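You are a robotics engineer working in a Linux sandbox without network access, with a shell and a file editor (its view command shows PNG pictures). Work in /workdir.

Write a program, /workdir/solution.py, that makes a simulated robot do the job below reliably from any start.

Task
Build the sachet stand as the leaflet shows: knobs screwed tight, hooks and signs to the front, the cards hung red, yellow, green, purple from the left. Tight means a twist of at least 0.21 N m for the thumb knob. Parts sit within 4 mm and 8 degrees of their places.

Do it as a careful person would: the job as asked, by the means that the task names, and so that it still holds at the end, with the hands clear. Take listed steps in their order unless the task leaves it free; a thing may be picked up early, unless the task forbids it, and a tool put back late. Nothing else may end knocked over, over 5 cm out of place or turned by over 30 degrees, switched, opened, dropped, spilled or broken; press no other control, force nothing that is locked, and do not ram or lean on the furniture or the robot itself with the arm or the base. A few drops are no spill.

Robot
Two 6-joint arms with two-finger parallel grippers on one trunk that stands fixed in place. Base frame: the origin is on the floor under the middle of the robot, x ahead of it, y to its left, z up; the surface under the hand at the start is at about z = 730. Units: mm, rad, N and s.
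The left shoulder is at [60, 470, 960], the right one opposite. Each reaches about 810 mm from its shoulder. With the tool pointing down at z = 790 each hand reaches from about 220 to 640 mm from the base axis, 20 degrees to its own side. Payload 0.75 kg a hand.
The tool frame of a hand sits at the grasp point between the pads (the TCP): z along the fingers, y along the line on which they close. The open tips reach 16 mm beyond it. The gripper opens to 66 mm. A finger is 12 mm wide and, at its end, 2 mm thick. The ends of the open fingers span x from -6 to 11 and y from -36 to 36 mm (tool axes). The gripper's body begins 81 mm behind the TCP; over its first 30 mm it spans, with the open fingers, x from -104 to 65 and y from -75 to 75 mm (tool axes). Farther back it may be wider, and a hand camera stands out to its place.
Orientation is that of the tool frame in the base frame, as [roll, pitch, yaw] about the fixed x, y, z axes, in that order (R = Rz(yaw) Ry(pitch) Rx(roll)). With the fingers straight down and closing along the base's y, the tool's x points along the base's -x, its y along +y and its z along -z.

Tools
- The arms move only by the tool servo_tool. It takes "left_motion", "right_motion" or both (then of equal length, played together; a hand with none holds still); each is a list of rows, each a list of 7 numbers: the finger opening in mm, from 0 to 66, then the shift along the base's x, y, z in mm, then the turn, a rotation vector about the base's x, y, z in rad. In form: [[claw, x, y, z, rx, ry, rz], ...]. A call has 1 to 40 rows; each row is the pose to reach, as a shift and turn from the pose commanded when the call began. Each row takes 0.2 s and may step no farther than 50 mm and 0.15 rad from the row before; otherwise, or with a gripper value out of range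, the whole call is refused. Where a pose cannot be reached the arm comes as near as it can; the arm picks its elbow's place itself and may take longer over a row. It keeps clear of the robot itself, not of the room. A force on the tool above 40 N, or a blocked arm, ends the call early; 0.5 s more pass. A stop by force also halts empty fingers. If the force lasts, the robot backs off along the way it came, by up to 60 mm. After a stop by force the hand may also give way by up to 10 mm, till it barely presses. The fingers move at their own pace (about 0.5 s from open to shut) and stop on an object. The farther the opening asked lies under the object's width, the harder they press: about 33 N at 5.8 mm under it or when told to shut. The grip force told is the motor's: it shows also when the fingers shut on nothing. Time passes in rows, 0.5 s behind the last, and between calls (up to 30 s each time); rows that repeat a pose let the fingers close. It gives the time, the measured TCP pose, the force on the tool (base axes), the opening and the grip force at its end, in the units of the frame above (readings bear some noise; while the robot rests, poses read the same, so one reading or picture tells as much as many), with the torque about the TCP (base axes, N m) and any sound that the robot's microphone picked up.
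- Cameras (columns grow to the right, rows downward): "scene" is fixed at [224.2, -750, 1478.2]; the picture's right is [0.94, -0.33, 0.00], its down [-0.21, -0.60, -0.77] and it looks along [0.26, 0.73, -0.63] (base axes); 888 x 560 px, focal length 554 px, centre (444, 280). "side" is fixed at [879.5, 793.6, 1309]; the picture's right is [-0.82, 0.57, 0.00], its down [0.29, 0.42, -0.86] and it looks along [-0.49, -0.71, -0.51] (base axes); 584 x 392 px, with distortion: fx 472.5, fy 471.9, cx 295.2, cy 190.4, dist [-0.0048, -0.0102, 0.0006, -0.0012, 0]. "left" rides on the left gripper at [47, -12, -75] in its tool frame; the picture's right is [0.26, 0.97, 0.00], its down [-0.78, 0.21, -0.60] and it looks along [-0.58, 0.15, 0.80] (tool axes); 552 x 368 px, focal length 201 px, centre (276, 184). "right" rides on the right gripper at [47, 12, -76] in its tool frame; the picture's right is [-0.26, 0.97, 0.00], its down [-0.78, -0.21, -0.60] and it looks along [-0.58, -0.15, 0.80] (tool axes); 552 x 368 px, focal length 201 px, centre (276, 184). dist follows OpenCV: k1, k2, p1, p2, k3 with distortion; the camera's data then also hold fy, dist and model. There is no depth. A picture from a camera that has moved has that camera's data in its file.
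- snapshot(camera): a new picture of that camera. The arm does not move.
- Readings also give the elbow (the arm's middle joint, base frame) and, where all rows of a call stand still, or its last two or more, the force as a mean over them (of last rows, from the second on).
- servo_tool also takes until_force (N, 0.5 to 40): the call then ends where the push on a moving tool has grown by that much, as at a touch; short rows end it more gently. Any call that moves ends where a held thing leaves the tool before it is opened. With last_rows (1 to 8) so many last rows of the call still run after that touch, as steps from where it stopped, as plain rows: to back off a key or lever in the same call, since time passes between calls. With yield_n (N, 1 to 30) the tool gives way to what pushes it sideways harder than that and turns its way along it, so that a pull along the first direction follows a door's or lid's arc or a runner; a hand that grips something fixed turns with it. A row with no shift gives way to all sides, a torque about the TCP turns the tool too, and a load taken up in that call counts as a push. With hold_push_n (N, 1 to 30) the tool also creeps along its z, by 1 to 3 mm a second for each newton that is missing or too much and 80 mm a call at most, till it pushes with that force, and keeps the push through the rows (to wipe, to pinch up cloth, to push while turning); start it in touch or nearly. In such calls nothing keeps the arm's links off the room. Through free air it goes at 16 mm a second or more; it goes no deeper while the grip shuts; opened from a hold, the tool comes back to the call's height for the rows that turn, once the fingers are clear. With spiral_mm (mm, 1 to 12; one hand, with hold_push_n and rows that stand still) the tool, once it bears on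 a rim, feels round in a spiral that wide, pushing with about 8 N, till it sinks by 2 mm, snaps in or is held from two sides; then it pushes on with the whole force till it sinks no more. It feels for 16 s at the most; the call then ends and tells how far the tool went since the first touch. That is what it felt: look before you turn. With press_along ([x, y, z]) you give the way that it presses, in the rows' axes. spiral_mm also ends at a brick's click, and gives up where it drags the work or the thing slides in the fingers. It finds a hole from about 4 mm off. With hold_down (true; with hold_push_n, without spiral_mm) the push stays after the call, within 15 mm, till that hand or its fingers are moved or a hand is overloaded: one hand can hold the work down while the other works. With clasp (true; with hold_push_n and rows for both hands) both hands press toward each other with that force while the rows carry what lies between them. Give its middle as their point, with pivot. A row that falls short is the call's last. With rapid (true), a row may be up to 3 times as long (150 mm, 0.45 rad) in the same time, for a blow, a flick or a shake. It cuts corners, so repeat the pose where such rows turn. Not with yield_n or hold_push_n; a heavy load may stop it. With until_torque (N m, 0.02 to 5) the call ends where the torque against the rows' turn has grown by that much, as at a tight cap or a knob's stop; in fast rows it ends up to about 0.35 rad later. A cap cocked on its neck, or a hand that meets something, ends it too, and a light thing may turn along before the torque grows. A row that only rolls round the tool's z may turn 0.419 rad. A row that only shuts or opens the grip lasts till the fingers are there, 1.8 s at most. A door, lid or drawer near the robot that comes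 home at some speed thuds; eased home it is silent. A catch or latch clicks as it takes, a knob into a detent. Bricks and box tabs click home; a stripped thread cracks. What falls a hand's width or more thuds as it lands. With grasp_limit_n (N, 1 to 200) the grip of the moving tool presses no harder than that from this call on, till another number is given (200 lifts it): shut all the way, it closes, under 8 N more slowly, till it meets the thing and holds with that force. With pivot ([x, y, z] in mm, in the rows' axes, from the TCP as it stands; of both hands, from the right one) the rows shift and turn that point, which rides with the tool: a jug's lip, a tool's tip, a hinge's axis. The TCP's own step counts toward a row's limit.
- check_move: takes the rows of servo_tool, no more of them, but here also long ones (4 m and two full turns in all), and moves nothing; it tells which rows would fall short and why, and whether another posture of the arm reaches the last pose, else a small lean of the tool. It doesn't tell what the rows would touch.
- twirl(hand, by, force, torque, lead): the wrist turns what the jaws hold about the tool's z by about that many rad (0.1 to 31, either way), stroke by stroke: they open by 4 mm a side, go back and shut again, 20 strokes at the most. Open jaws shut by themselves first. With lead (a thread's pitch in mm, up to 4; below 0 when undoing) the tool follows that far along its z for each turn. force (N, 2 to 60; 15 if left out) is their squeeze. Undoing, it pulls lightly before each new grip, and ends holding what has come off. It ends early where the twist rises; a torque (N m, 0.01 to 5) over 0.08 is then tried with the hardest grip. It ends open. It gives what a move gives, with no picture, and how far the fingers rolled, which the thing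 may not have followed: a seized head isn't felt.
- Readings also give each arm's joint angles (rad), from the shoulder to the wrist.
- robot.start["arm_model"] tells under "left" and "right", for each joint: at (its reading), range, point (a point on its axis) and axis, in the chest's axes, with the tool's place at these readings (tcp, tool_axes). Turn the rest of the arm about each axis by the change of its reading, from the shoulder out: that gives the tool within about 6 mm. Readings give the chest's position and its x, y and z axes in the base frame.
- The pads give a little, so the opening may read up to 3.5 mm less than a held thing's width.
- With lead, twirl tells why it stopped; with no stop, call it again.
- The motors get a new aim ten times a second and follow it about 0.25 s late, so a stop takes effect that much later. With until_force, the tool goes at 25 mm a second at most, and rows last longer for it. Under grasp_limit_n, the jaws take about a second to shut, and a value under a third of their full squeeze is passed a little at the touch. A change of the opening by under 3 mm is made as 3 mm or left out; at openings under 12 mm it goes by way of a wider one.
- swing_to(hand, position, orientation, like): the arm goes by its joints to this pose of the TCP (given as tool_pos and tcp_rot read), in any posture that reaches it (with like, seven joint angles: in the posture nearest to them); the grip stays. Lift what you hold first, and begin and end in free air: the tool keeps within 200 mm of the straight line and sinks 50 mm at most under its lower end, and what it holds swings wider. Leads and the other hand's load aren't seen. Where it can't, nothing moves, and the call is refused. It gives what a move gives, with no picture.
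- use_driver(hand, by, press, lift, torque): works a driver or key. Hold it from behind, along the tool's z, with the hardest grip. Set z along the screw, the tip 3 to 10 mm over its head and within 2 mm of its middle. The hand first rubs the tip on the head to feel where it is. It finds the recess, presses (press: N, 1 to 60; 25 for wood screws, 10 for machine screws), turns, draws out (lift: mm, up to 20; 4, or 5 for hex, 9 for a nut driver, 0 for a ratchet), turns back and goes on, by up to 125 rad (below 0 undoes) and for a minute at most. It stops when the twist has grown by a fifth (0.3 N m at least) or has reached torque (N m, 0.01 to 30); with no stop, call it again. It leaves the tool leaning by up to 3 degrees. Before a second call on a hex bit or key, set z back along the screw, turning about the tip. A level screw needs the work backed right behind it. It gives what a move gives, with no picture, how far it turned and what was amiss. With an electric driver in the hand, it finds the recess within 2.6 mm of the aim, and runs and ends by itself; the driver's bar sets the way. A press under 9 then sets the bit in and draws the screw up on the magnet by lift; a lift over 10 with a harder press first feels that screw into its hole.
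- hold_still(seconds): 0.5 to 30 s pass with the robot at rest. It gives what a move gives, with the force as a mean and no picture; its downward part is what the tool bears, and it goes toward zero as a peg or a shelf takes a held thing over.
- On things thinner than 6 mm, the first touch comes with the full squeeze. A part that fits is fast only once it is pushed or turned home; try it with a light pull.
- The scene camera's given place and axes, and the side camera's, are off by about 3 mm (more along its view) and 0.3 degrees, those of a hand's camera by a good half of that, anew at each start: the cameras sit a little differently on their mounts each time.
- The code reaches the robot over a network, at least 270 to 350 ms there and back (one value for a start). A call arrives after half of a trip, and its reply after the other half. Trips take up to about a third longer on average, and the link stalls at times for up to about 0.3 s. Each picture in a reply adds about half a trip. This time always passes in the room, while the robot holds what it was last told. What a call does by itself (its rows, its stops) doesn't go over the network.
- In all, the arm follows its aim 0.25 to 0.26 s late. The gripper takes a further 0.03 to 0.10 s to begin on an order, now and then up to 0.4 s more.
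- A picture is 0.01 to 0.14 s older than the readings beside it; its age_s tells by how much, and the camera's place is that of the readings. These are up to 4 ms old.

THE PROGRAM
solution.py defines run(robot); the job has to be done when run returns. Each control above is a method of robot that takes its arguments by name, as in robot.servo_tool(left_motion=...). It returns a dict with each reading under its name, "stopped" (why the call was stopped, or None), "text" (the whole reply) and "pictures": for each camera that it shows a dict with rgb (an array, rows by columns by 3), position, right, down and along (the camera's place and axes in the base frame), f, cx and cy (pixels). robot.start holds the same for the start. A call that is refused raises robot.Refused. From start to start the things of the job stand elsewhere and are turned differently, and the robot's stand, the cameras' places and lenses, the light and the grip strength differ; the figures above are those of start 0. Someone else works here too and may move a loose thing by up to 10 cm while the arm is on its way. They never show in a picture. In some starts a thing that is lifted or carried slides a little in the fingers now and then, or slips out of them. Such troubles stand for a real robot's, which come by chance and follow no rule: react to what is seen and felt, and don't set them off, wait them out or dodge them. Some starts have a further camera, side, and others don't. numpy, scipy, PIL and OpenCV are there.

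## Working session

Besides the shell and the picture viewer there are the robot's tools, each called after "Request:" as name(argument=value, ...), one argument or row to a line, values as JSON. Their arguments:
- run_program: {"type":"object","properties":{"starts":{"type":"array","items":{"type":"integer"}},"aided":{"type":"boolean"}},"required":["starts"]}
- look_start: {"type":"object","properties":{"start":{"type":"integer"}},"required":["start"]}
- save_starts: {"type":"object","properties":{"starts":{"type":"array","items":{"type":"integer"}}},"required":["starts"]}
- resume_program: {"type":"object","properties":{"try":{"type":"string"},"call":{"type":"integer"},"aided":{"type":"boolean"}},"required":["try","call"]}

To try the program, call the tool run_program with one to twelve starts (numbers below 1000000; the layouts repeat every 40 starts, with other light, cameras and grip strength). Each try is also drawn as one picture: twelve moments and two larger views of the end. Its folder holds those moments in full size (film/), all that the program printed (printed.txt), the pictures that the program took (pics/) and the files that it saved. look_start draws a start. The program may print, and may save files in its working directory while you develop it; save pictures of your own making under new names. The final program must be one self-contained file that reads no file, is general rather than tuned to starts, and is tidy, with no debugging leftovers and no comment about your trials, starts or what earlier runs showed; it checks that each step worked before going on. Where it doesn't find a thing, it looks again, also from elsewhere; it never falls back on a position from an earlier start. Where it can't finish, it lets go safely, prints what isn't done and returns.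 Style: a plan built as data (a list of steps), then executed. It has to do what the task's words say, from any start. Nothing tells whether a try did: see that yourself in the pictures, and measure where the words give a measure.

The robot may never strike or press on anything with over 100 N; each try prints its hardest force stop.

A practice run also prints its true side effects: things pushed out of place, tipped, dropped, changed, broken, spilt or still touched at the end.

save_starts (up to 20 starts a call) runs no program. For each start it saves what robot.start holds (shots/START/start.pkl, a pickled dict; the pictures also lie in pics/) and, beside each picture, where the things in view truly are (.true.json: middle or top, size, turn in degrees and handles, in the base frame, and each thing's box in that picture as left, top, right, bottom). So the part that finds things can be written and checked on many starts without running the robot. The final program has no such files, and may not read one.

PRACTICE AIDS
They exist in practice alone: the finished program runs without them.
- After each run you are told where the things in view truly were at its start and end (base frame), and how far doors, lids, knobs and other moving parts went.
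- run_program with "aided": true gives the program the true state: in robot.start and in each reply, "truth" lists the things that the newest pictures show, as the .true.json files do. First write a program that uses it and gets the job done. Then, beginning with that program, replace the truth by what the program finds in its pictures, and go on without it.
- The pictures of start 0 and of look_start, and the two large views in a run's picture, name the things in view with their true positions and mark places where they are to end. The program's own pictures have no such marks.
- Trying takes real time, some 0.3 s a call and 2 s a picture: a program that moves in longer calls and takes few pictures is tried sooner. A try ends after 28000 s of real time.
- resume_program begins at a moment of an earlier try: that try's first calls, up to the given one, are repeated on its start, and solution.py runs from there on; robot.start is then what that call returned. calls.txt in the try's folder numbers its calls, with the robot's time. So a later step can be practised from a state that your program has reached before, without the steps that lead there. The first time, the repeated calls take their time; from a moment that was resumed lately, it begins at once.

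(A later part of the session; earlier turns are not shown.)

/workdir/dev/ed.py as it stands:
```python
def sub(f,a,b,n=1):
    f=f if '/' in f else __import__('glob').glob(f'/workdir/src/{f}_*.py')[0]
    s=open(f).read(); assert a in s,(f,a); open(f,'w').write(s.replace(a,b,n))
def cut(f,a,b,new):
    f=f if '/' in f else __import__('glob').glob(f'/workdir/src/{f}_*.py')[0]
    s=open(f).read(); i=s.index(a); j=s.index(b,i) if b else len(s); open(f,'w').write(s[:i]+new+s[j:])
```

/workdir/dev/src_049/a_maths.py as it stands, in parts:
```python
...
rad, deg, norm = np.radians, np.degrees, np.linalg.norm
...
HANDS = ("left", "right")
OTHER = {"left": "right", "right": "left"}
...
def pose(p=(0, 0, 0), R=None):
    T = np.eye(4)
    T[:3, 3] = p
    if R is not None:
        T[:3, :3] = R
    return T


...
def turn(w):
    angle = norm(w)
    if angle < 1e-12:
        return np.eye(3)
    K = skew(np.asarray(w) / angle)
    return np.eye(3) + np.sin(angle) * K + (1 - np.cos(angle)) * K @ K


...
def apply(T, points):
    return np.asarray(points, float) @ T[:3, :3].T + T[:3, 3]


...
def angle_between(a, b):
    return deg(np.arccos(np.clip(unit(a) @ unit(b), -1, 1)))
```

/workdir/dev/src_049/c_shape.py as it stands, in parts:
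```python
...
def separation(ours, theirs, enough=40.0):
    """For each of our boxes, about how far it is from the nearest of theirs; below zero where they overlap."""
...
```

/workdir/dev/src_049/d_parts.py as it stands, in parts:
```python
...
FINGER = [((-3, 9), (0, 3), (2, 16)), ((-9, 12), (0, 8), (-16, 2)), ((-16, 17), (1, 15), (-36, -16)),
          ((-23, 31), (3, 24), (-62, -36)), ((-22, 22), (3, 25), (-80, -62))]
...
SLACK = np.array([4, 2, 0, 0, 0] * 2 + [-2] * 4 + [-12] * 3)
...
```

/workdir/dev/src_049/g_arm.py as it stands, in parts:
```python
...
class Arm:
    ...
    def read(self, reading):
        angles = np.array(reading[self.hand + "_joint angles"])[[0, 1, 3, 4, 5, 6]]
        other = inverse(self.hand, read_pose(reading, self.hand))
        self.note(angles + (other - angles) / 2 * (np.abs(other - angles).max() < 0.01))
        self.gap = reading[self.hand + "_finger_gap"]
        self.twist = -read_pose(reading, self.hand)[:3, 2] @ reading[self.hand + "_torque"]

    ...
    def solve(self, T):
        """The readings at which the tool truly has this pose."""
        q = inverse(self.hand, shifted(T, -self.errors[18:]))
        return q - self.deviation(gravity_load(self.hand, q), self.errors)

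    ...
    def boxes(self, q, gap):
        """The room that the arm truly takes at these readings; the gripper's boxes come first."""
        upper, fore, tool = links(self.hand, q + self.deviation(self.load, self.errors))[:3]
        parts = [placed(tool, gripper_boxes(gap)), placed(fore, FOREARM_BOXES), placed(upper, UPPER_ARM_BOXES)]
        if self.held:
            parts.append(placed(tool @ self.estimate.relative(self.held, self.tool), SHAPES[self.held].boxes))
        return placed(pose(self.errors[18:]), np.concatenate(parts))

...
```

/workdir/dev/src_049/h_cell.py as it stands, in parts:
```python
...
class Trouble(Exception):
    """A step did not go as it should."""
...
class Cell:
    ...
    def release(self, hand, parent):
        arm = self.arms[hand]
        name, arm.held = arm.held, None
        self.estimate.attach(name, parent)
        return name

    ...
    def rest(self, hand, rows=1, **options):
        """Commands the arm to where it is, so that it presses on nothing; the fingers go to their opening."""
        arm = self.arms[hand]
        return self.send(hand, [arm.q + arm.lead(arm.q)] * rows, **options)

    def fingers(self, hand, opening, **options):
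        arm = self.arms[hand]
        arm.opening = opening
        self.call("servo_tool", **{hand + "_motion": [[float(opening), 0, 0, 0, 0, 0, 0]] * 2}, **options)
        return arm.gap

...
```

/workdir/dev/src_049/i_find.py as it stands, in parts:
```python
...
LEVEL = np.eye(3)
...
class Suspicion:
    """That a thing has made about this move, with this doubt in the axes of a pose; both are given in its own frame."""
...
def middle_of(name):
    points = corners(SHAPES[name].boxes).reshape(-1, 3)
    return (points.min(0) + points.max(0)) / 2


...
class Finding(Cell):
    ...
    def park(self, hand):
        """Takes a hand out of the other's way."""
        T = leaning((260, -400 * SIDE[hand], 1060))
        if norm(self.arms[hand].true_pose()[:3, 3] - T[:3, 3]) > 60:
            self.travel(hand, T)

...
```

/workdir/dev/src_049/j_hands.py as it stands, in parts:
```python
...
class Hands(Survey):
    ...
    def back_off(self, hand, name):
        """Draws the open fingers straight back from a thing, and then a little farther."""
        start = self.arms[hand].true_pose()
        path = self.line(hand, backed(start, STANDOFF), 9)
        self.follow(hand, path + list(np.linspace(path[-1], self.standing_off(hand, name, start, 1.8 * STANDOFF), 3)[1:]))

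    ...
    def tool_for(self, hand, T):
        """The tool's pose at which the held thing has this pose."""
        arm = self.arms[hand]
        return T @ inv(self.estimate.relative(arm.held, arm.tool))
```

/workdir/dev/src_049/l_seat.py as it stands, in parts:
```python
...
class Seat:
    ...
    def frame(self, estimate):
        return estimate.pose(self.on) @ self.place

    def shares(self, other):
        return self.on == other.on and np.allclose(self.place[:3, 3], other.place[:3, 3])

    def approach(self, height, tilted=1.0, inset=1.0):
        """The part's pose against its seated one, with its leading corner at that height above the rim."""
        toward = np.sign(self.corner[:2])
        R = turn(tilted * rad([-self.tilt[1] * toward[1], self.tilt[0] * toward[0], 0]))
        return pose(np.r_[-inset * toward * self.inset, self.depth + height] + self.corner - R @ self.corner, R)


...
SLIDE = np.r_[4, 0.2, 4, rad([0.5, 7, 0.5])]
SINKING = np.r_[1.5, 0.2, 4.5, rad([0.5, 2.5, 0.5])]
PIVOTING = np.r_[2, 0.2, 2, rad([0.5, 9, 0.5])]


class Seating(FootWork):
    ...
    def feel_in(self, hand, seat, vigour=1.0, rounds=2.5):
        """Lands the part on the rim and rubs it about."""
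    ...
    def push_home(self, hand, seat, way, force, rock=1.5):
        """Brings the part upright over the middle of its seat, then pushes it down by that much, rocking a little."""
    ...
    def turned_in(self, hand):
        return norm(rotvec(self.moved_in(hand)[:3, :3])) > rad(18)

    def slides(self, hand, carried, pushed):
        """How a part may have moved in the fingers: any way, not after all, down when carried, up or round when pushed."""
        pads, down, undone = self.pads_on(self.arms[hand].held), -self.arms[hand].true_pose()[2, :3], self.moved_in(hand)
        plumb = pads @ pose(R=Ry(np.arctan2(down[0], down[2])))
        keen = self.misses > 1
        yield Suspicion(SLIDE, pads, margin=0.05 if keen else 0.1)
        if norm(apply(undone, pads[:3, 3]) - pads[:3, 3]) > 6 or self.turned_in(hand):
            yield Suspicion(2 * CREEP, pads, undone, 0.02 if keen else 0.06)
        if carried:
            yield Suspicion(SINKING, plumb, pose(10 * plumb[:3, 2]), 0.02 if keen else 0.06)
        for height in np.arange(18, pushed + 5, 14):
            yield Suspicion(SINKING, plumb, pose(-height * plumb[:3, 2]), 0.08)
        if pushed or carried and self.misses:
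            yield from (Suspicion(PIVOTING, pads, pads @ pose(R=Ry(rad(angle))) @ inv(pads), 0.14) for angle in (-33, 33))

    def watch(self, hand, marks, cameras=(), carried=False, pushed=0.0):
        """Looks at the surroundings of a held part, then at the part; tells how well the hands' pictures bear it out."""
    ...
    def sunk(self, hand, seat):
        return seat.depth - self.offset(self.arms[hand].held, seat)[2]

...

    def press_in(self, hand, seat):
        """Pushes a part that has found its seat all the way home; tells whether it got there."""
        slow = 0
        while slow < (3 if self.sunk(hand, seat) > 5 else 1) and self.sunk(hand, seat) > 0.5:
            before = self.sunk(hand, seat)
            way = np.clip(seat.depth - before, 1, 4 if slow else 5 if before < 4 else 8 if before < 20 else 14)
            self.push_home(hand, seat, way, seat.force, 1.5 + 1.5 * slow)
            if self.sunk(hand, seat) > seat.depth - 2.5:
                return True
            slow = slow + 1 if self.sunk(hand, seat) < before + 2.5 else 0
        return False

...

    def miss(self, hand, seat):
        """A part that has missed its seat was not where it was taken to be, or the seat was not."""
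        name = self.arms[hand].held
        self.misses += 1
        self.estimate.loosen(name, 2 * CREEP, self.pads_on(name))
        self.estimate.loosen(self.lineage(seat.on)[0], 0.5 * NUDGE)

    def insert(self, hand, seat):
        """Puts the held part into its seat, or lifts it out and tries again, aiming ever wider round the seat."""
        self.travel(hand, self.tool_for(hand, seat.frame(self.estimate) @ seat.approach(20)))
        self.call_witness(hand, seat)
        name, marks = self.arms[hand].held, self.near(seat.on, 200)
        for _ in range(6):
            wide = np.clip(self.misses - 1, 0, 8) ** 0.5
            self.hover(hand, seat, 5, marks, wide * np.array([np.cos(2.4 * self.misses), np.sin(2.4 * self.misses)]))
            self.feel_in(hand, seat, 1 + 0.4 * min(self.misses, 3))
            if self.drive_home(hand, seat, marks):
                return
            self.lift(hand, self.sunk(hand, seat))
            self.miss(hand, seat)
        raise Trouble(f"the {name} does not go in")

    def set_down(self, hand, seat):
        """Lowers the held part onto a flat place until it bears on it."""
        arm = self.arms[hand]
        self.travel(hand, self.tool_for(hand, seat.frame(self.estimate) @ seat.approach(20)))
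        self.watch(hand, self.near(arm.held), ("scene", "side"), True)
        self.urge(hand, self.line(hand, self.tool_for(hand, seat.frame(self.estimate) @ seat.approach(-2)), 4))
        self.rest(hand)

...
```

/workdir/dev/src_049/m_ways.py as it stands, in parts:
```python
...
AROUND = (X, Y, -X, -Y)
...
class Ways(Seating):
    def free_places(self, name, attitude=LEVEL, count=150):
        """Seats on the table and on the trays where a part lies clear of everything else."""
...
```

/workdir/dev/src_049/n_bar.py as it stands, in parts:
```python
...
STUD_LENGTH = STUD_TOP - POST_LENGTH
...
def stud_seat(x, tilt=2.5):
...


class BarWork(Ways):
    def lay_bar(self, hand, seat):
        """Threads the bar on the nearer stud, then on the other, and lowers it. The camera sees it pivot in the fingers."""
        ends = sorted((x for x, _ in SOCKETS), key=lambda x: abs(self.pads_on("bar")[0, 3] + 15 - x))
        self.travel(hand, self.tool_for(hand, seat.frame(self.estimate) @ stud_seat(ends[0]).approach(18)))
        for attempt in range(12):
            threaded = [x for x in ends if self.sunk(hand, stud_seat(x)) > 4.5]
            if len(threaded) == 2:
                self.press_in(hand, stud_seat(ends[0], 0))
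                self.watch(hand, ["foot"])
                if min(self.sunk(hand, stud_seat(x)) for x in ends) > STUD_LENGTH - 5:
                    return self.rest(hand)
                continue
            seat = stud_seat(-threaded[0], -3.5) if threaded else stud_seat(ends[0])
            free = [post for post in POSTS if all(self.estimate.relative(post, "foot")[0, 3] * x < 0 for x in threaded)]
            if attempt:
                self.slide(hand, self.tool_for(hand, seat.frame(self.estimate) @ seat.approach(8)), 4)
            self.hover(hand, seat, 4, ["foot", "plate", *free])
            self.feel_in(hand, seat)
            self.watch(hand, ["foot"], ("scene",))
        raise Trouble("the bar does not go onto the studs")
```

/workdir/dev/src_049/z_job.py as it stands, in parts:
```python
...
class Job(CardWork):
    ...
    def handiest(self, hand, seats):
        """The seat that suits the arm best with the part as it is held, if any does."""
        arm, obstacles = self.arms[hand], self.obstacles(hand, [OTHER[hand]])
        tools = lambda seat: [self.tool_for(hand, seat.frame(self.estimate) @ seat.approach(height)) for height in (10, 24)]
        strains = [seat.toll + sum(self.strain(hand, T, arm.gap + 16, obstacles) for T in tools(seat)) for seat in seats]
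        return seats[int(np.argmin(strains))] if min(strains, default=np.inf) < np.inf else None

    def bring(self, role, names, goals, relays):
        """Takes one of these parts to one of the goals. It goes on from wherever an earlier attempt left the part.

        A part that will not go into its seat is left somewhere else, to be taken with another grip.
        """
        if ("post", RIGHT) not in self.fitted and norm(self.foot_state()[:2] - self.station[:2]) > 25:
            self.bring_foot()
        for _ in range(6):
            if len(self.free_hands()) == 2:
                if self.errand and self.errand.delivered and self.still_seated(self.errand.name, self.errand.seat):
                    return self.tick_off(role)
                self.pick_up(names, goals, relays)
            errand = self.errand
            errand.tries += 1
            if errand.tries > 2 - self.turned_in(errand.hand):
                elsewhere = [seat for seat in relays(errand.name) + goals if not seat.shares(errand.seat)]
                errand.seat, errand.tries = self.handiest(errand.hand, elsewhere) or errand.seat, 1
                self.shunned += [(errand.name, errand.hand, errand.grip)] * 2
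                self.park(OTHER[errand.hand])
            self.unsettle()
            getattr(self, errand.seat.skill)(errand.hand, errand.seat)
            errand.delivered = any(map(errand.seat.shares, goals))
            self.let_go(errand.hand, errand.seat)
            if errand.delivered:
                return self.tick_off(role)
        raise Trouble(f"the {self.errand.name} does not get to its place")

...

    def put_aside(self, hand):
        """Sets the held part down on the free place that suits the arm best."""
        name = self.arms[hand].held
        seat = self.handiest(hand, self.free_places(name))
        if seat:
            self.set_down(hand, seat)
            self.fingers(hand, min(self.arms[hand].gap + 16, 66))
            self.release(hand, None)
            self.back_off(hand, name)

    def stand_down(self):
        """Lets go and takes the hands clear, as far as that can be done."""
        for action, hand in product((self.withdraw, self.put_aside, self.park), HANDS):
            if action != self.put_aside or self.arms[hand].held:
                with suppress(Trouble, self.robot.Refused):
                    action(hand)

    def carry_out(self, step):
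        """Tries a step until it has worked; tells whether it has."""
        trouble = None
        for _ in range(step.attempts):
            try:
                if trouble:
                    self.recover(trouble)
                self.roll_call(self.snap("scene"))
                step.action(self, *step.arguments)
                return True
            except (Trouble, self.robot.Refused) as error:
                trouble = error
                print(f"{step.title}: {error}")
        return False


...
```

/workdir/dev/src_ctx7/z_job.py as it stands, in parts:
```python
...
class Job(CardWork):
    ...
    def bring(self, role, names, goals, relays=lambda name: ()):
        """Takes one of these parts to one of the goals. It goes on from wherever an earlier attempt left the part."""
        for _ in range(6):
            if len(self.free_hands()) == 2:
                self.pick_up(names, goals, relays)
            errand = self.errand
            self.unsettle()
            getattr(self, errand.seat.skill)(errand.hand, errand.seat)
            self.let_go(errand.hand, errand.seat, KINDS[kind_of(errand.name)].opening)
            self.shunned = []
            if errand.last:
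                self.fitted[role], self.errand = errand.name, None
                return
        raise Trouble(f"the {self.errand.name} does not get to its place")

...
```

```bash
cd /workdir; cat > /tmp/e2.py <<'E'
exec(open('/workdir/dev/ed.py').read())
sub('l','''PIVOTING = np.r_[2, 0.2, 2, rad([0.5, 9, 0.5])]
''','''PIVOTING = np.r_[2, 0.2, 2, rad([0.5, 9, 0.5])]
WELL_IN = 15.0
''')
sub('l','''        for height in np.arange(18, pushed + 5, 14):
            yield Suspicion(SINKING, plumb, pose(-height * plumb[:3, 2]), 0.08)
''','''        for height in np.arange(pushed, WELL_IN - 2.5, -13):
            yield Suspicion(SLIDE, plumb, pose(-height * plumb[:3, 2]), 0.08)
''')
cut('l','    def press_in(self','    def miss(self','''    def headroom(self, hand, seat):
        """How deep the held part can go before the back of the hand meets something; None if that is not well in."""
        arm, obstacles = self.arms[hand], self.obstacles(hand, [OTHER[hand]])
        for depth in np.arange(seat.depth, min(seat.depth, WELL_IN) - 1, -4.5):
            q = arm.solve(self.tool_for(hand, seat.frame(self.estimate) @ seat.approach(-depth, 0, 0)))
            if separation(arm.boxes(q, arm.gap)[2 * len(FINGER):len(SLACK)], obstacles).min() > -2:
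                return depth
        return None

    def press_in(self, hand, seat, depth):
        """Pushes a part that has found its seat that far in; tells whether it got there."""
        slow = 0
        while slow < (3 if self.sunk(hand, seat) > 5 else 1) and self.sunk(hand, seat) > 0.5:
            before = self.sunk(hand, seat)
            way = np.clip(depth - before, 1, 4 if slow else 5 if before < 4 else 8 if before < 20 else 14)
            self.push_home(hand, seat, way, seat.force, 1.5 + 1.5 * slow)
            if self.sunk(hand, seat) > depth - 2.5:
                return True
            slow = slow + 1 if self.sunk(hand, seat) < before + 2.5 else 0
        return False

    def press_and_watch(self, hand, seat, depth, marks):
        """Presses a part in and sees where it has got to, for it may slide back in the fingers instead."""
        if not self.press_in(hand, seat, depth) and self.sunk(hand, seat) < WELL_IN:
            return False
        self.rest(hand)
        return self.watch(hand, marks, pushed=self.sunk(hand, seat)) > -0.5 * (1 + self.misses)

    def is_home(self, name, seat):
        """Tells whether a part stands upright in its seat, at the bottom or so well in that its weight does the rest."""
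        offset, tilt = self.offset(name, seat), angle_between(self.pose(name)[:3, 2], seat.frame(self.estimate)[:3, 2])
        highest, spare = max(offset[2], self.offset(name, seat, -1)[2] - 1), max(seat.depth - WELL_IN, 0)
        return -5 - spare / 5 < highest < max(min(4, 0.6 * seat.depth), spare) and norm(offset[:2]) < 6 and tilt < 10

    def drive_home(self, hand, seat, depth, marks):
        """A deep seat is entered in two goes, unless the part has dropped into it by itself."""
        if self.sunk(hand, seat) < 8 and seat.depth > WELL_IN:
            if not self.press_and_watch(hand, seat, WELL_IN, marks) or self.sunk(hand, seat) < 8:
                return False
        return self.press_and_watch(hand, seat, depth, marks) and self.is_home(self.arms[hand].held, seat)

''')
sub('l','''            self.feel_in(hand, seat, 1 + 0.4 * min(self.misses, 3))
            if self.drive_home(hand, seat, marks):
''','''            depth = self.headroom(hand, seat)
            if depth is None:
                raise Trouble(f"the hand has no room to put the {name} in")
            self.feel_in(hand, seat, 1 + 0.4 * min(self.misses, 3))
            if self.drive_home(hand, seat, depth, marks):
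''')
sub('n','self.press_in(hand, stud_seat(ends[0], 0))','self.press_in(hand, stud_seat(ends[0], 0), STUD_LENGTH)')
sub('z','''        tools = lambda seat:''','''        seats = [seat for seat in seats if self.headroom(hand, seat) is not None]
        tools = lambda seat:''')
sub('z','''            if errand.tries > 2 - self.turned_in(errand.hand):
                elsewhere = [seat for seat in relays(errand.name) + goals if not seat.shares(errand.seat)]
                errand.seat, errand.tries = self.handiest(errand.hand, elsewhere) or errand.seat, 1
                self.shunned += [(errand.name, errand.hand, errand.grip)] * 2
                self.park(OTHER[errand.hand])
''','''            if errand.tries > 1:
                self.reconsider(errand, relays(errand.name) + goals)
''')
sub('z','''        """Takes one of these parts to one of the goals. It goes on from wherever an earlier attempt left the part.

        A part that will not go into its seat is left somewhere else, to be taken with another grip.
        """
''','''        """Takes one of these parts to one of the goals. It goes on from wherever an earlier attempt left the part."""
''')
sub('z','''    def bring(self''','''    def reconsider(self, errand, seats):
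        """A part that will not go into its seat is tried another way round, then left elsewhere to be taken anew."""
        here = self.handiest(errand.hand, [errand.seat, *filter(errand.seat.shares, seats)])
        seat = here
        if not here or errand.tries > 2 - self.turned_in(errand.hand):
            seat = self.handiest(errand.hand, [seat for seat in seats if not seat.shares(errand.seat)])
            self.shunned += [(errand.name, errand.hand, errand.grip)] * 2
            errand.tries = 1
        errand.seat = seat or here or errand.seat
        self.park(OTHER[errand.hand])

    def bring(self''')
cut('z','    def put_aside(self','    def carry_out','''    def put_aside(self, hand):
        """Lays the held part down on the free place, and in the way, that suit the arm best."""
        name = self.arms[hand].held
        if name:
            attitudes = [LEVEL, *(turn(np.pi / 2 * axis) for axis in AROUND)]
            seats = [seat for attitude in attitudes for seat in self.free_places(name, attitude, 50)]
            height = lambda seat: apply(seat.place, middle_of(name))[2]
            seat = self.handiest(hand, [replace(seat, toll=seat.toll + height(seat)) for seat in seats])
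            if seat:
                self.set_down(hand, seat)
                self.fingers(hand, min(self.arms[hand].gap + 16, 66))
                self.release(hand, None)
                self.back_off(hand, name)

    def stand_down(self):
        """Lets go and takes the hands clear, as far as that can be done."""
        for action, hand in product((self.withdraw, self.put_aside) * 3 + (self.park,), HANDS):
            with suppress(Trouble, self.robot.Refused):
                action(hand)

''')
E
python3 /tmp/e2.py; python3 build.py dev/log.py; grep -n "def reconsider" -A14 src/z_job.py; grep -n "def withdraw" -A18 src/z_job.py; ./H 47 74 255 480 "  look \|  held\|  way" 130 | head -90
```

```text
3310 lines
79:    def reconsider(self, errand, seats):
80-        """A part that will not go into its seat is tried another way round, then left elsewhere to be taken anew."""
81-        here = self.handiest(errand.hand, [errand.seat, *filter(errand.seat.shares, seats)])
82-        seat = here
83-        if not here or errand.tries > 2 - self.turned_in(errand.hand):
84-            seat = self.handiest(errand.hand, [seat for seat in seats if not seat.shares(errand.seat)])
85-            self.shunned += [(errand.name, errand.hand, errand.grip)] * 2
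86-            errand.tries = 1
87-        errand.seat = seat or here or errand.seat
88-        self.park(OTHER[errand.hand])
89-
90-    def bring(self, role, names, goals, relays):
91-        """Takes one of these parts to one of the goals. It goes on from wherever an earlier attempt left the part."""
92-        if ("post", RIGHT) not in self.fitted and norm(self.foot_state()[:2] - self.station[:2]) > 25:
93-            self.bring_foot()
187:    def withdraw(self, hand):
188-        """Takes the strain off a hand and draws it back from whatever it is near."""
189-        arm = self.arms[hand]
190-        self.rest(hand)
191-        if not arm.held and arm.opening == 0:
192-            self.fingers(hand, float(np.clip(arm.gap + 16, 20, 66)))
193-        for _ in range(3 if arm.held == "bar" else 1):
194-            if self.clearance(hand, [arm.q], self.obstacles(hand))[0] > 12:
195-                return
196-            if not arm.held:
197-                self.slide(hand, within_reach(hand, backed(arm.true_pose(), 40), 600))
198-            elif kind_of(arm.held) == "card":
199-                self.slide(hand, shifted(arm.true_pose(), -45 * self.pose(arm.held)[:3, 1]))
200-            else:
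201-                self.lift(hand, KINDS[kind_of(arm.held)].snug)
202-
203-    def recover(self, trouble):
204-        for hand in HANDS:
205-            self.withdraw(hand)
[258 534] took post 1 (614.6 333.6 863.1 | 179.8 -70.0 -11.2) gap 19.1 sq 33 F [-2. -0. 0.]
[262 543] lifted (613.7 334.3 923.3 | 179.7 -69.4 -10.9) gap 19.1 sq 33 F [-1. 1. -3.]
[265 556] witness far 231 tilt 75 toward 120 vs own 88 closing 144
[270 560] hover [-1.3 -1.5 5.4 | -1.9 2.0 0.0] sd 0.3 0.4 0.4 Fz -2
[271 567] feel_in [-0.3 -2.0 -9.6 | -1.9 1.7 -0.4] sd 0.8 1.2 1.1 Fz 3
[272 571] push_home [-1.9 -4.8 -29.8 | -1.3 0.1 0.1] sd 1.2 1.8 1.6 Fz 7
[273 575] push_home [0.3 0.8 -42.1 | 0.1 0.1 -0.2] sd 1.4 2.1 1.9 Fz 15
[276 576] home True -0.2 -0.5 0.1 tilt 0.6
[280 581] verify post 1 7.7 moved 0.2 -0.1 0.1 est [404. 114. 851.] y-93 t1 d[ 6.3 -0.1 -0.1] y-91 t0
[280 581] seated post 1 0.4 -0.2 -0.0 est [404. 114. 851.] y-93 t1 d[ 6.2 0. -0.1] y-91 t0
[280 581] == 7 lay the cross bar on the posts rss 504
[285 622] verify bar 7.7 moved -0.7 0.2 0.0 est [520. 404. 752.] y-10 t0 d[ 5.8 -1.1 0.5] y-10 t0
[290 631] took bar (523.4 404.0 763.3 | 179.4 0.4 170.1) gap 33.3 sq 33 F [ 6. -1. 0.]
[291 632] lifted (520.5 404.1 783.0 | 179.5 -0.4 170.3) gap 33.3 sq 33 F [ 2. 0. -6.]
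[303 652] verify bar 7.6 moved -0.1 0.2 -0.4 est [472. 564. 737.] y135 t1 d[ 3.9 -1.9 0.4] y135 t0
[303 652] seated bar 0.1 -0.2 -0.4 est [472. 564. 737.] y135 t0 d[ 3.8 -1.9 0.4] y135 t0
[306 664] verify bar 8.8 moved -0.9 -0.0 0.3 est [471. 564. 737.] y135 t1 d[ 4.7 -1.9 0.1] y135 t0
[312 675] took bar (475.5 559.8 745.5 | 179.7 -34.3 134.6) gap 33.3 sq 33 F [-1. -1. 2.]
[313 677] lifted (470.8 559.1 760.5 | -179.1 -35.1 134.1) gap 33.3 sq 33 F [ 9. -1. -7.]
[325 701] hover [-0.4 -0.0 3.3 | -0.2 1.7 -0.5] sd 1.0 0.9 1.5 Fz -3
[326 708] feel_in [-4.7 -2.0 -19.9 | -1.0 3.4 -0.6] sd 1.3 1.0 2.0 Fz 4
[340 725] hover [-0.4 0.3 3.1 | -1.6 2.6 0.2] sd 0.6 0.7 1.2 Fz -9
[341 732] feel_in [0.5 0.5 -6.6 | -1.8 2.5 0.1] sd 0.9 0.9 1.4 Fz 10
[351 743] hover [-0.2 0.9 3.7 | -0.2 3.8 -0.1] sd 0.9 1.0 1.0 Fz -1
[352 750] feel_in [0.4 0.4 -4.5 | -0.6 3.6 0.1] sd 1.1 1.1 1.2 Fz 10
[366 767] hover [0.2 -0.0 3.5 | 0.5 3.9 -0.2] sd 1.1 1.0 1.6 Fz 0
[367 774] feel_in [-0.0 0.2 0.4 | 1.0 3.9 -0.7] sd 1.2 1.1 1.6 Fz 16
[373 777] hover [-0.3 -0.7 3.9 | -0.1 3.6 -0.0] sd 0.7 0.9 0.7 Fz -1
[374 786] feel_in [-1.0 -0.3 0.8 | 0.4 3.8 -0.2] sd 0.9 1.0 0.8 Fz 19
[382 793] hover [-0.1 0.7 4.4 | 0.0 3.4 -0.1] sd 0.7 0.9 1.0 Fz 1
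[383 800] feel_in [0.4 1.0 1.2 | 0.5 3.2 -0.4] sd 1.0 1.0 1.2 Fz 22
[392 808] hover [-0.4 0.4 5.3 | -0.2 3.7 -0.3] sd 0.9 1.0 1.1 Fz -2
[393 816] feel_in [0.1 0.8 1.1 | 0.4 3.4 -0.5] sd 1.1 1.1 1.2 Fz 21
[403 826] hover [-0.6 -0.4 4.2 | -0.4 3.3 0.1] sd 0.8 0.9 0.9 Fz -0
[404 833] feel_in [0.2 0.4 1.7 | 0.4 2.9 -0.0] sd 1.0 1.0 1.1 Fz 20
[412 840] hover [-0.4 0.5 4.4 | -0.1 3.6 -0.3] sd 0.8 0.9 1.1 Fz -2
[413 848] feel_in [0.1 1.1 1.6 | 0.6 3.4 -0.4] sd 1.0 1.0 1.2 Fz 23
[422 856] hover [-0.4 0.2 4.7 | 0.0 3.4 -0.1] sd 0.8 1.0 1.0 Fz -2
[423 864] feel_in [-0.5 0.5 1.4 | 0.6 3.2 -0.4] sd 1.0 1.1 1.2 Fz 19
[433 874] hover [-0.1 -0.0 4.5 | -0.0 3.4 -0.1] sd 0.9 1.0 1.1 Fz 0
[434 881] feel_in [-0.5 0.5 1.9 | 0.7 3.1 -0.6] sd 1.1 1.1 1.3 Fz 19
[443 890] hover [-0.2 0.2 5.3 | 0.2 3.4 -0.1] sd 0.9 1.0 1.0 Fz -4
[444 897] feel_in [-0.5 1.1 1.7 | 1.1 3.2 -0.3] sd 1.1 1.1 1.2 Fz 20
[446 897] !! lay the cross bar on the posts: the bar does not go onto the studs
[448 901] lifted (400.2 -15.9 976.9 | -177.6 -38.7 -92.3) gap 33.3 sq 33 F [-5. 4. -6.]
[449 903] lifted (400.1 -14.9 982.8 | -177.8 -38.3 -92.4) gap 33.3 sq 33 F [-5. 6. -8.]
[450 905] lifted (399.7 -15.0 989.9 | -178.0 -38.1 -92.6) gap 33.3 sq 33 F [ 0. -0. -5.]
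[462 917] hover [0.3 -0.3 5.3 | 0.2 3.0 -0.4] sd 1.4 1.1 1.9 Fz 1
[463 924] feel_in [-7.3 -4.9 -39.2 | -1.1 6.4 -0.9] sd 1.8 1.3 2.3 Fz -2
[465 924] SHIFTED bar 0.0 0.0 0.0
[466 928] push_home [0.1 -0.1 -24.9 | -0.4 -0.5 0.1] sd 1.2 1.0 1.6 Fz 22
[471 934] verify bar 8.3 moved -1.0 1.8 -0.0 est [400. -19. 945.] y-91 t0 d[ 8.3 -0.5 0.1] y-90 t0
[471 934] seated bar -1.8 -1.0 -0.0 est [400. -18. 945.] y-91 t0 d[ 8.3 -0.5 0. ] y-90 t0
[471 934] == 8 set the right knob on its stud rss 504
[474 942] verify knob 1 3.3 moved -0.5 0.1 0.0 est [525. 202. 746.] y10 t0 d[ 7.2 -1.2 0.2] y32 t0
[478 949] took knob 1 (525.0 204.1 757.2 | -179.7 -0.4 -80.5) gap 26.7 sq 33 F [-4. 3. 1.]
[479 951] lifted (526.1 203.3 780.2 | -179.7 -0.4 -80.5) gap 26.7 sq 34 F [14. -8. -2.]
```

```bash
cd /workdir; ls; wc -l src/*.py; ls runs | tail -20
```

```text
G
H
L
O
build.py
dev
mont.py
pics
runs
shots
solution.py
src
start0
summ.py
v
   102 src/a_maths.py
    76 src/b_kinematics.py
   144 src/c_shape.py
   130 src/d_parts.py
   118 src/e_picture.py
   351 src/f_estimate.py
   146 src/g_arm.py
   322 src/h_cell.py
   467 src/i_find.py
    80 src/j_hands.py
   237 src/k_foot.py
   300 src/l_seat.py
   172 src/m_ways.py
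    44 src/n_bar.py
    94 src/o_knobs.py
    71 src/p_cards.py
   283 src/z_job.py
  3137 total
047_start71
047_start73
047_start74
048_start75
048_start76
048_start77
048_start78
048_start79
048_start80
048_start81
048_start82
048_start83
048_start84
049_start85
049_start86
049_start87
049_start88
049_start89
049_start90
049_start91
```

```bash
cd /workdir; cat src/l_seat.py
```

```text
# ---------------------------------------------------------------- putting a held part into its seat

@dataclass
class Seat:
    """Where a part belongs on another, and how it finds its way in. Vectors are in the part's axes.

    The part comes down tilted so that its leading corner enters first, a little inside the hole. It is then rubbed
    toward that corner of the hole and from side to side until it drops in.
    """
    on: str
    place: np.ndarray
    depth: float
    corner: tuple = (0, 0, 0)
    tilt: tuple = (0, 0)
    inset: tuple = (0, 0)
    slide: tuple = (0, 0)
    rub: tuple = (3, 3)
    press: float = 4.0
    force: float = 7.0
    aim: float = 0.8
    dip: float = 1.5
    toll: float = 0.0
    play: tuple = (0.5, 1.5, 0.2, 1.5)
    droop: float = 0.0
    care: tuple = (1, 1, 1)
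    skill: str = "insert"

    def frame(self, estimate):
        return estimate.pose(self.on) @ self.place

    def shares(self, other):
        return self.on == other.on and np.allclose(self.place[:3, 3], other.place[:3, 3])

    def approach(self, height, tilted=1.0, inset=1.0):
        """The part's pose against its seated one, with its leading corner at that height above the rim."""
        toward = np.sign(self.corner[:2])
        R = turn(tilted * rad([-self.tilt[1] * toward[1], self.tilt[0] * toward[0], 0]))
        return pose(np.r_[-inset * toward * self.inset, self.depth + height] + self.corner - R @ self.corner, R)


CREEP = np.r_[0.6, 0.1, 0.6, rad([0.15, 1.2, 0.15])]
SLIDE = np.r_[4, 0.2, 4, rad([0.5, 7, 0.5])]
SINKING = np.r_[1.5, 0.2, 4.5, rad([0.5, 2.5, 0.5])]
PIVOTING = np.r_[2, 0.2, 2, rad([0.5, 9, 0.5])]
WELL_IN = 15.0


class Seating(FootWork):
    misses = 0

    def presume(self, name, seat):
        """Takes a part to rest in its seat, with no more doubt than its play there."""
        T = inv(self.pose(seat.on)) @ seat.frame(self.estimate) @ pose(R=Rx(rad(seat.droop)))
        self.estimate.put(name, seat.on, T, np.zeros(6))
        self.estimate.loosen(name, spread(*seat.play), pose(seat.corner))

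    def held_point(self, hand, point):
        arm = self.arms[hand]
        return apply(self.estimate.relative(arm.held, arm.tool), point)

    def offset(self, name, seat, end=1):
        """How far a part's leading corner, or the one at its other end, is from its place, in the part's axes."""
        corner = np.multiply(seat.corner, [end, 1, 1])
        return apply(inv(seat.frame(self.estimate)) @ self.pose(name), corner) - corner

    def swayed(self, hand, q, point, shift):
        """Readings at which the wrist alone has moved a point of the tool sideways."""
        J = jacobian(hand, q, apply(forward(hand, q), point))[[0, 1, 5], 3:] * [[1], [1], [60]]
        return q + np.r_[0, 0, 0, np.linalg.solve(J.T @ J + 400 * np.eye(3), J.T @ np.r_[shift[:2], 0])]

    def feel_in(self, hand, seat, vigour=1.0, rounds=2.5):
        """Lands the part on the rim and rubs it about."""
        arm, frame, point = self.arms[hand], seat.frame(self.estimate), self.held_point(hand, seat.corner)
        axes, start = frame[:3, :2], self.offset(arm.held, seat)[2] - seat.depth
        drop = lambda height: arm.solve(self.tool_for(hand, frame @ seat.approach(height)))
        path = [arm.q + drop(height) - drop(start) for height in np.linspace(start, min(start - 2, -seat.dip), 4)[1:]]
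        landed, slide = path[-1], np.sign(seat.corner[:2]) * seat.slide
        path += [landed] * 2
        for share in np.linspace(0, 1, int(8 * rounds) + 1)[1:]:
            angle = 2 * np.pi * rounds * share
            rub = vigour * np.sqrt(share) * np.multiply(seat.rub, [np.cos(angle), np.sin(angle)])
            path.append(self.swayed(hand, landed, point, axes @ (slide * share + rub)))
        path += [self.swayed(hand, landed, point, axes @ slide)] * 2
        force = np.r_[0, 0, 0, 0.4, np.linspace(0.8, 1.2, len(path) - 4)] * seat.press
        self.urge(hand, path, np.outer(force, arm.pressing(point, -Z)))

    def push_home(self, hand, seat, way, force, rock=1.5):
        """Brings the part upright over the middle of its seat, then pushes it down by that much, rocking a little."""
        arm = self.arms[hand]
        now, sunk, count = arm.true_pose(), self.sunk(hand, seat), int(way / 3) + 1
        upright = self.tool_for(hand, seat.frame(self.estimate) @ seat.approach(-sunk, 0, 0))
        path = [arm.solve(between(now, upright, share, PAD)) for share in (0.5, 1, 1)]
        path += [arm.solve(shifted(upright, -Z * way * (i + 1) / count)) for i in range(count)]
        path += [self.swayed(hand, path[-1], PAD, shift) for shift in ring(0, 0, rock, 5)] + path[-1:]
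        forces = np.r_[[0.5 * seat.press] * 3, np.linspace(seat.press, force, count), [force] * 6]
        self.urge(hand, path, np.outer(forces, arm.pressing(PAD, -Z)))

    def pads_on(self, name):
        return self.estimate.relative(self.estimate.frames[name].parent, name) @ pose(PAD)

    def call_witness(self, hand, seat):
        """Takes the idle hand's camera to where it tells most about how the held part stands to its seat."""
        arm, idle, estimate = self.arms[hand], self.arms[OTHER[hand]], self.estimate
        name, picture, point = arm.held, self.snap(hand), apply(self.pose(arm.held), seat.corner)
        seated = arm.boxes(arm.solve(self.tool_for(hand, seat.frame(estimate))), 50)
        obstacles, names = {idle.hand: np.concatenate([self.obstacles(idle.hand), seated])}, {name, *self.near(seat.on, 200)}
        along = lambda way: [o for far in (160, 230, 300) for o in self.outlooks(idle.hand, point, far, way, far / 20)]
        outlooks = [self.easiest(along(way), obstacles) for way in slants((35, 55, 75), 30)]
        before, posture, options = estimate.save(), (idle.q, idle.load), []
        estimate.loosen(name, SLIDE, self.pads_on(name))
        estimate.P = prior = estimate.forecast(picture, names) + 0.05 * estimate.P
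        picture.name = idle.hand
        for outlook in filter(lambda outlook: outlook.hand, outlooks):
            idle.q, estimate.P = idle.solve(outlook.pose), prior
            idle.load = gravity_load(idle.hand, idle.q)
            estimate.P = estimate.forecast(self.masked(picture), names)
            axes, doubt = self.pose(name)[:3, :3] * seat.care, estimate.doubt(name, seat.on, seat.corner)[:3, :3]
            options.append((np.sqrt(np.trace(axes.T @ doubt @ axes)) + 0.012 * outlook.cost, outlook.pose))
        estimate.restore(before)
        (idle.q, idle.load), self.witness = posture, ()
        for _, T in sorted(options, key=cost_of)[:3]:
            with suppress(NoWay):
                self.travel(idle.hand, T)
                self.witness = (idle.hand,)
                return

    def moved_in(self, hand):
        """The move that would put a held part back to where it was in the fingers when they closed."""
        arm = self.arms[hand]
        return inv(self.estimate.relative(arm.held, arm.tool)) @ arm.taken

    def turned_in(self, hand):
        return norm(rotvec(self.moved_in(hand)[:3, :3])) > rad(18)

    def slides(self, hand, carried, pushed):
        """How a part may have moved in the fingers: any way, not after all, down when carried, up or round when pushed."""
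        pads, down, undone = self.pads_on(self.arms[hand].held), -self.arms[hand].true_pose()[2, :3], self.moved_in(hand)
        plumb = pads @ pose(R=Ry(np.arctan2(down[0], down[2])))
        keen = self.misses > 1
        yield Suspicion(SLIDE, pads, margin=0.05 if keen else 0.1)
        if norm(apply(undone, pads[:3, 3]) - pads[:3, 3]) > 6 or self.turned_in(hand):
            yield Suspicion(2 * CREEP, pads, undone, 0.02 if keen else 0.06)
        if carried:
            yield Suspicion(SINKING, plumb, pose(10 * plumb[:3, 2]), 0.02 if keen else 0.06)
        for height in np.arange(pushed, WELL_IN - 2.5, -13):
            yield Suspicion(SLIDE, plumb, pose(-height * plumb[:3, 2]), 0.08)
        if pushed or carried and self.misses:
            yield from (Suspicion(PIVOTING, pads, pads @ pose(R=Ry(rad(angle))) @ inv(pads), 0.14) for angle in (-33, 33))

    def watch(self, hand, marks, cameras=(), carried=False, pushed=0.0):
        """Looks at the surroundings of a held part, then at the part; tells how well the hands' pictures bear it out."""
        name = self.arms[hand].held
        pictures = [self.snap(camera) for camera in (*self.witness, hand, *cameras) if camera in self.grey]
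        marks, close = [n for n in marks if n != name], pictures[:len(self.witness) + 1]
        if marks and (carried or pushed):
            self.suspect(close, self.lineage(marks[0])[0], [Suspicion(NUDGE)])
        fits = [self.look(picture.name, marks, picture) for picture in pictures]
        shares = [fit.share for fit in fits if sum(fit.counts.values()) > 150]
        if shares and max(shares) < 0.45:
            raise Lost(marks[0])
        self.estimate.loosen(name, CREEP, self.pads_on(name))
        self.suspect(close, name, list(self.slides(hand, carried, pushed)))
        for picture in pictures:
            self.look(picture.name, [name], picture)
        return self.borne_out(name, close)

    def hover(self, hand, seat, height, marks, error=(0, 0)):
        """Holds the part just above the rim, as well aimed as the joints allow."""
        arm = self.arms[hand]
        for first in (True, False, False):
            self.watch(hand, marks, ("scene", "side") * (first and not self.witness), first)
            goal = self.tool_for(hand, seat.frame(self.estimate) @ seat.approach(height) @ pose((*error, 0)))
            if norm(difference(arm.true_pose(), goal)[1]) > rad(22):
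                raise Trouble(f"the {arm.held} has turned in the fingers")
            point, within = self.held_point(hand, seat.corner), tolerance(seat.aim, 2.5, 0.9)
            if arm.fewest_joints(goal, point, within)[1] < 1.4:
                return
            self.settle(hand, goal, within, point, 3)

    def sunk(self, hand, seat):
        return seat.depth - self.offset(self.arms[hand].held, seat)[2]

    def lift(self, hand, snug, beyond=12.0):
        """Raises the held part; while it is still snug in a seat, in short pulls, so that it does not wedge."""
        arm = self.arms[hand]
        start, last, rock, up = arm.true_pose(), -9.0, 1.0, self.pose(arm.held)[:3, 2]
        up = up if snug and angle_between(up, Z) < 6 else Z
        for _ in range(int(snug / 12) + 8):
            risen = arm.true_pose()[2, 3] - start[2, 3]
            if risen > snug - 4:
                if risen < snug + beyond - 6:
                    clear = self.line(hand, shifted(start, max(snug + 6, risen + 6) * up), 8)
                    far = arm.solve(within_reach(hand, shifted(start, max(snug + beyond, risen + 12) * up), 600))
                    self.follow(hand, clear + [far] * bool(joint_room(far) > 0))
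                return
            rock, last = (1.0 if risen > last + 3 else min(rock + 1.5, 6)), risen
            path = self.line(hand, shifted(start, (risen + (14 if rock == 1 else 8)) * up), 4)
            path += path[-1:] * 4 * (rock > 1)
            path = [self.swayed(hand, q, PAD, shift) for q, shift in zip(path, ring(0, 0, rock, len(path)))] + path[-1:]
            self.urge(hand, path, arm.pressing(PAD, (0.5 + rock) * Z))
        self.rest(hand)
        raise Stuck(f"the {arm.held} is stuck")

    def headroom(self, hand, seat):
        """How deep the held part can go before the back of the hand meets something; None if that is not well in."""
        arm, obstacles = self.arms[hand], self.obstacles(hand, [OTHER[hand]])
        for depth in np.arange(seat.depth, min(seat.depth, WELL_IN) - 1, -4.5):
            q = arm.solve(self.tool_for(hand, seat.frame(self.estimate) @ seat.approach(-depth, 0, 0)))
            if separation(arm.boxes(q, arm.gap)[2 * len(FINGER):len(SLACK)], obstacles).min() > -2:
                return depth
        return None

    def press_in(self, hand, seat, depth):
        """Pushes a part that has found its seat that far in; tells whether it got there."""
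        slow = 0
        while slow < (3 if self.sunk(hand, seat) > 5 else 1) and self.sunk(hand, seat) > 0.5:
            before = self.sunk(hand, seat)
            way = np.clip(depth - before, 1, 4 if slow else 5 if before < 4 else 8 if before < 20 else 14)
            self.push_home(hand, seat, way, seat.force, 1.5 + 1.5 * slow)
            if self.sunk(hand, seat) > depth - 2.5:
                return True
            slow = slow + 1 if self.sunk(hand, seat) < before + 2.5 else 0
        return False

    def press_and_watch(self, hand, seat, depth, marks):
        """Presses a part in and sees where it has got to, for it may slide back in the fingers instead."""
        if not self.press_in(hand, seat, depth) and self.sunk(hand, seat) < WELL_IN:
            return False
        self.rest(hand)
        return self.watch(hand, marks, pushed=self.sunk(hand, seat)) > -0.5 * (1 + self.misses)

    def is_home(self, name, seat):
        """Tells whether a part stands upright in its seat, at the bottom or so well in that its weight does the rest."""
        offset, tilt = self.offset(name, seat), angle_between(self.pose(name)[:3, 2], seat.frame(self.estimate)[:3, 2])
        highest, spare = max(offset[2], self.offset(name, seat, -1)[2] - 1), max(seat.depth - WELL_IN, 0)
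        return -5 - spare / 5 < highest < max(min(4, 0.6 * seat.depth), spare) and norm(offset[:2]) < 6 and tilt < 10

    def drive_home(self, hand, seat, depth, marks):
        """A deep seat is entered in two goes, unless the part has dropped into it by itself."""
        if self.sunk(hand, seat) < 8 and seat.depth > WELL_IN:
            if not self.press_and_watch(hand, seat, WELL_IN, marks) or self.sunk(hand, seat) < 8:
                return False
        return self.press_and_watch(hand, seat, depth, marks) and self.is_home(self.arms[hand].held, seat)

    def miss(self, hand, seat):
        """A part that has missed its seat was not where it was taken to be, or the seat was not."""
        name = self.arms[hand].held
        self.misses += 1
        self.estimate.loosen(name, 2 * CREEP, self.pads_on(name))
        self.estimate.loosen(self.lineage(seat.on)[0], 0.5 * NUDGE)

    def insert(self, hand, seat):
        """Puts the held part into its seat, or lifts it out and tries again, aiming ever wider round the seat."""
        self.travel(hand, self.tool_for(hand, seat.frame(self.estimate) @ seat.approach(20)))
        self.call_witness(hand, seat)
        name, marks = self.arms[hand].held, self.near(seat.on, 200)
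        for _ in range(6):
            wide = np.clip(self.misses - 1, 0, 8) ** 0.5
            self.hover(hand, seat, 5, marks, wide * np.array([np.cos(2.4 * self.misses), np.sin(2.4 * self.misses)]))
            depth = self.headroom(hand, seat)
            if depth is None:
                raise Trouble(f"the hand has no room to put the {name} in")
            self.feel_in(hand, seat, 1 + 0.4 * min(self.misses, 3))
            if self.drive_home(hand, seat, depth, marks):
                return
            self.lift(hand, self.sunk(hand, seat))
            self.miss(hand, seat)
        raise Trouble(f"the {name} does not go in")

    def set_down(self, hand, seat):
        """Lowers the held part onto a flat place until it bears on it."""
        arm = self.arms[hand]
        self.travel(hand, self.tool_for(hand, seat.frame(self.estimate) @ seat.approach(20)))
        self.watch(hand, self.near(arm.held), ("scene", "side"), True)
        self.urge(hand, self.line(hand, self.tool_for(hand, seat.frame(self.estimate) @ seat.approach(-2)), 4))
        self.rest(hand)

    def sits(self, name, seat):
        """Its depth tells whether a part sits in its seat; pictures are less sure of its place across."""
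        offsets = np.abs([self.offset(name, seat, end) for end in (1, -1)])
        return bool(np.all(offsets < [7, 7, 3.5] + 2 * spread(*seat.play)[:3]))

    def let_go(self, hand, seat):
        """Leaves the held part in its seat, and sees that it sits there."""
        self.fingers(hand, min(self.arms[hand].gap + 17, 66))
        name = self.release(hand, seat.on)
        self.presume(name, seat)
        self.back_off(hand, name)
        pictures = [self.snap(camera) for camera in (hand, *self.witness)]
        for picture in pictures:
            self.look(picture.name, self.near(name, 200)[1:], picture)
        self.verify(pictures, name, [name], spread(4, 5))
        self.witness, self.misses = (), 0
        if not self.sits(name, seat):
            raise Trouble(f"the {name} does not sit in its place")
        self.presume(name, seat)
        for picture in pictures:
            self.look(picture.name, [name], picture)
```

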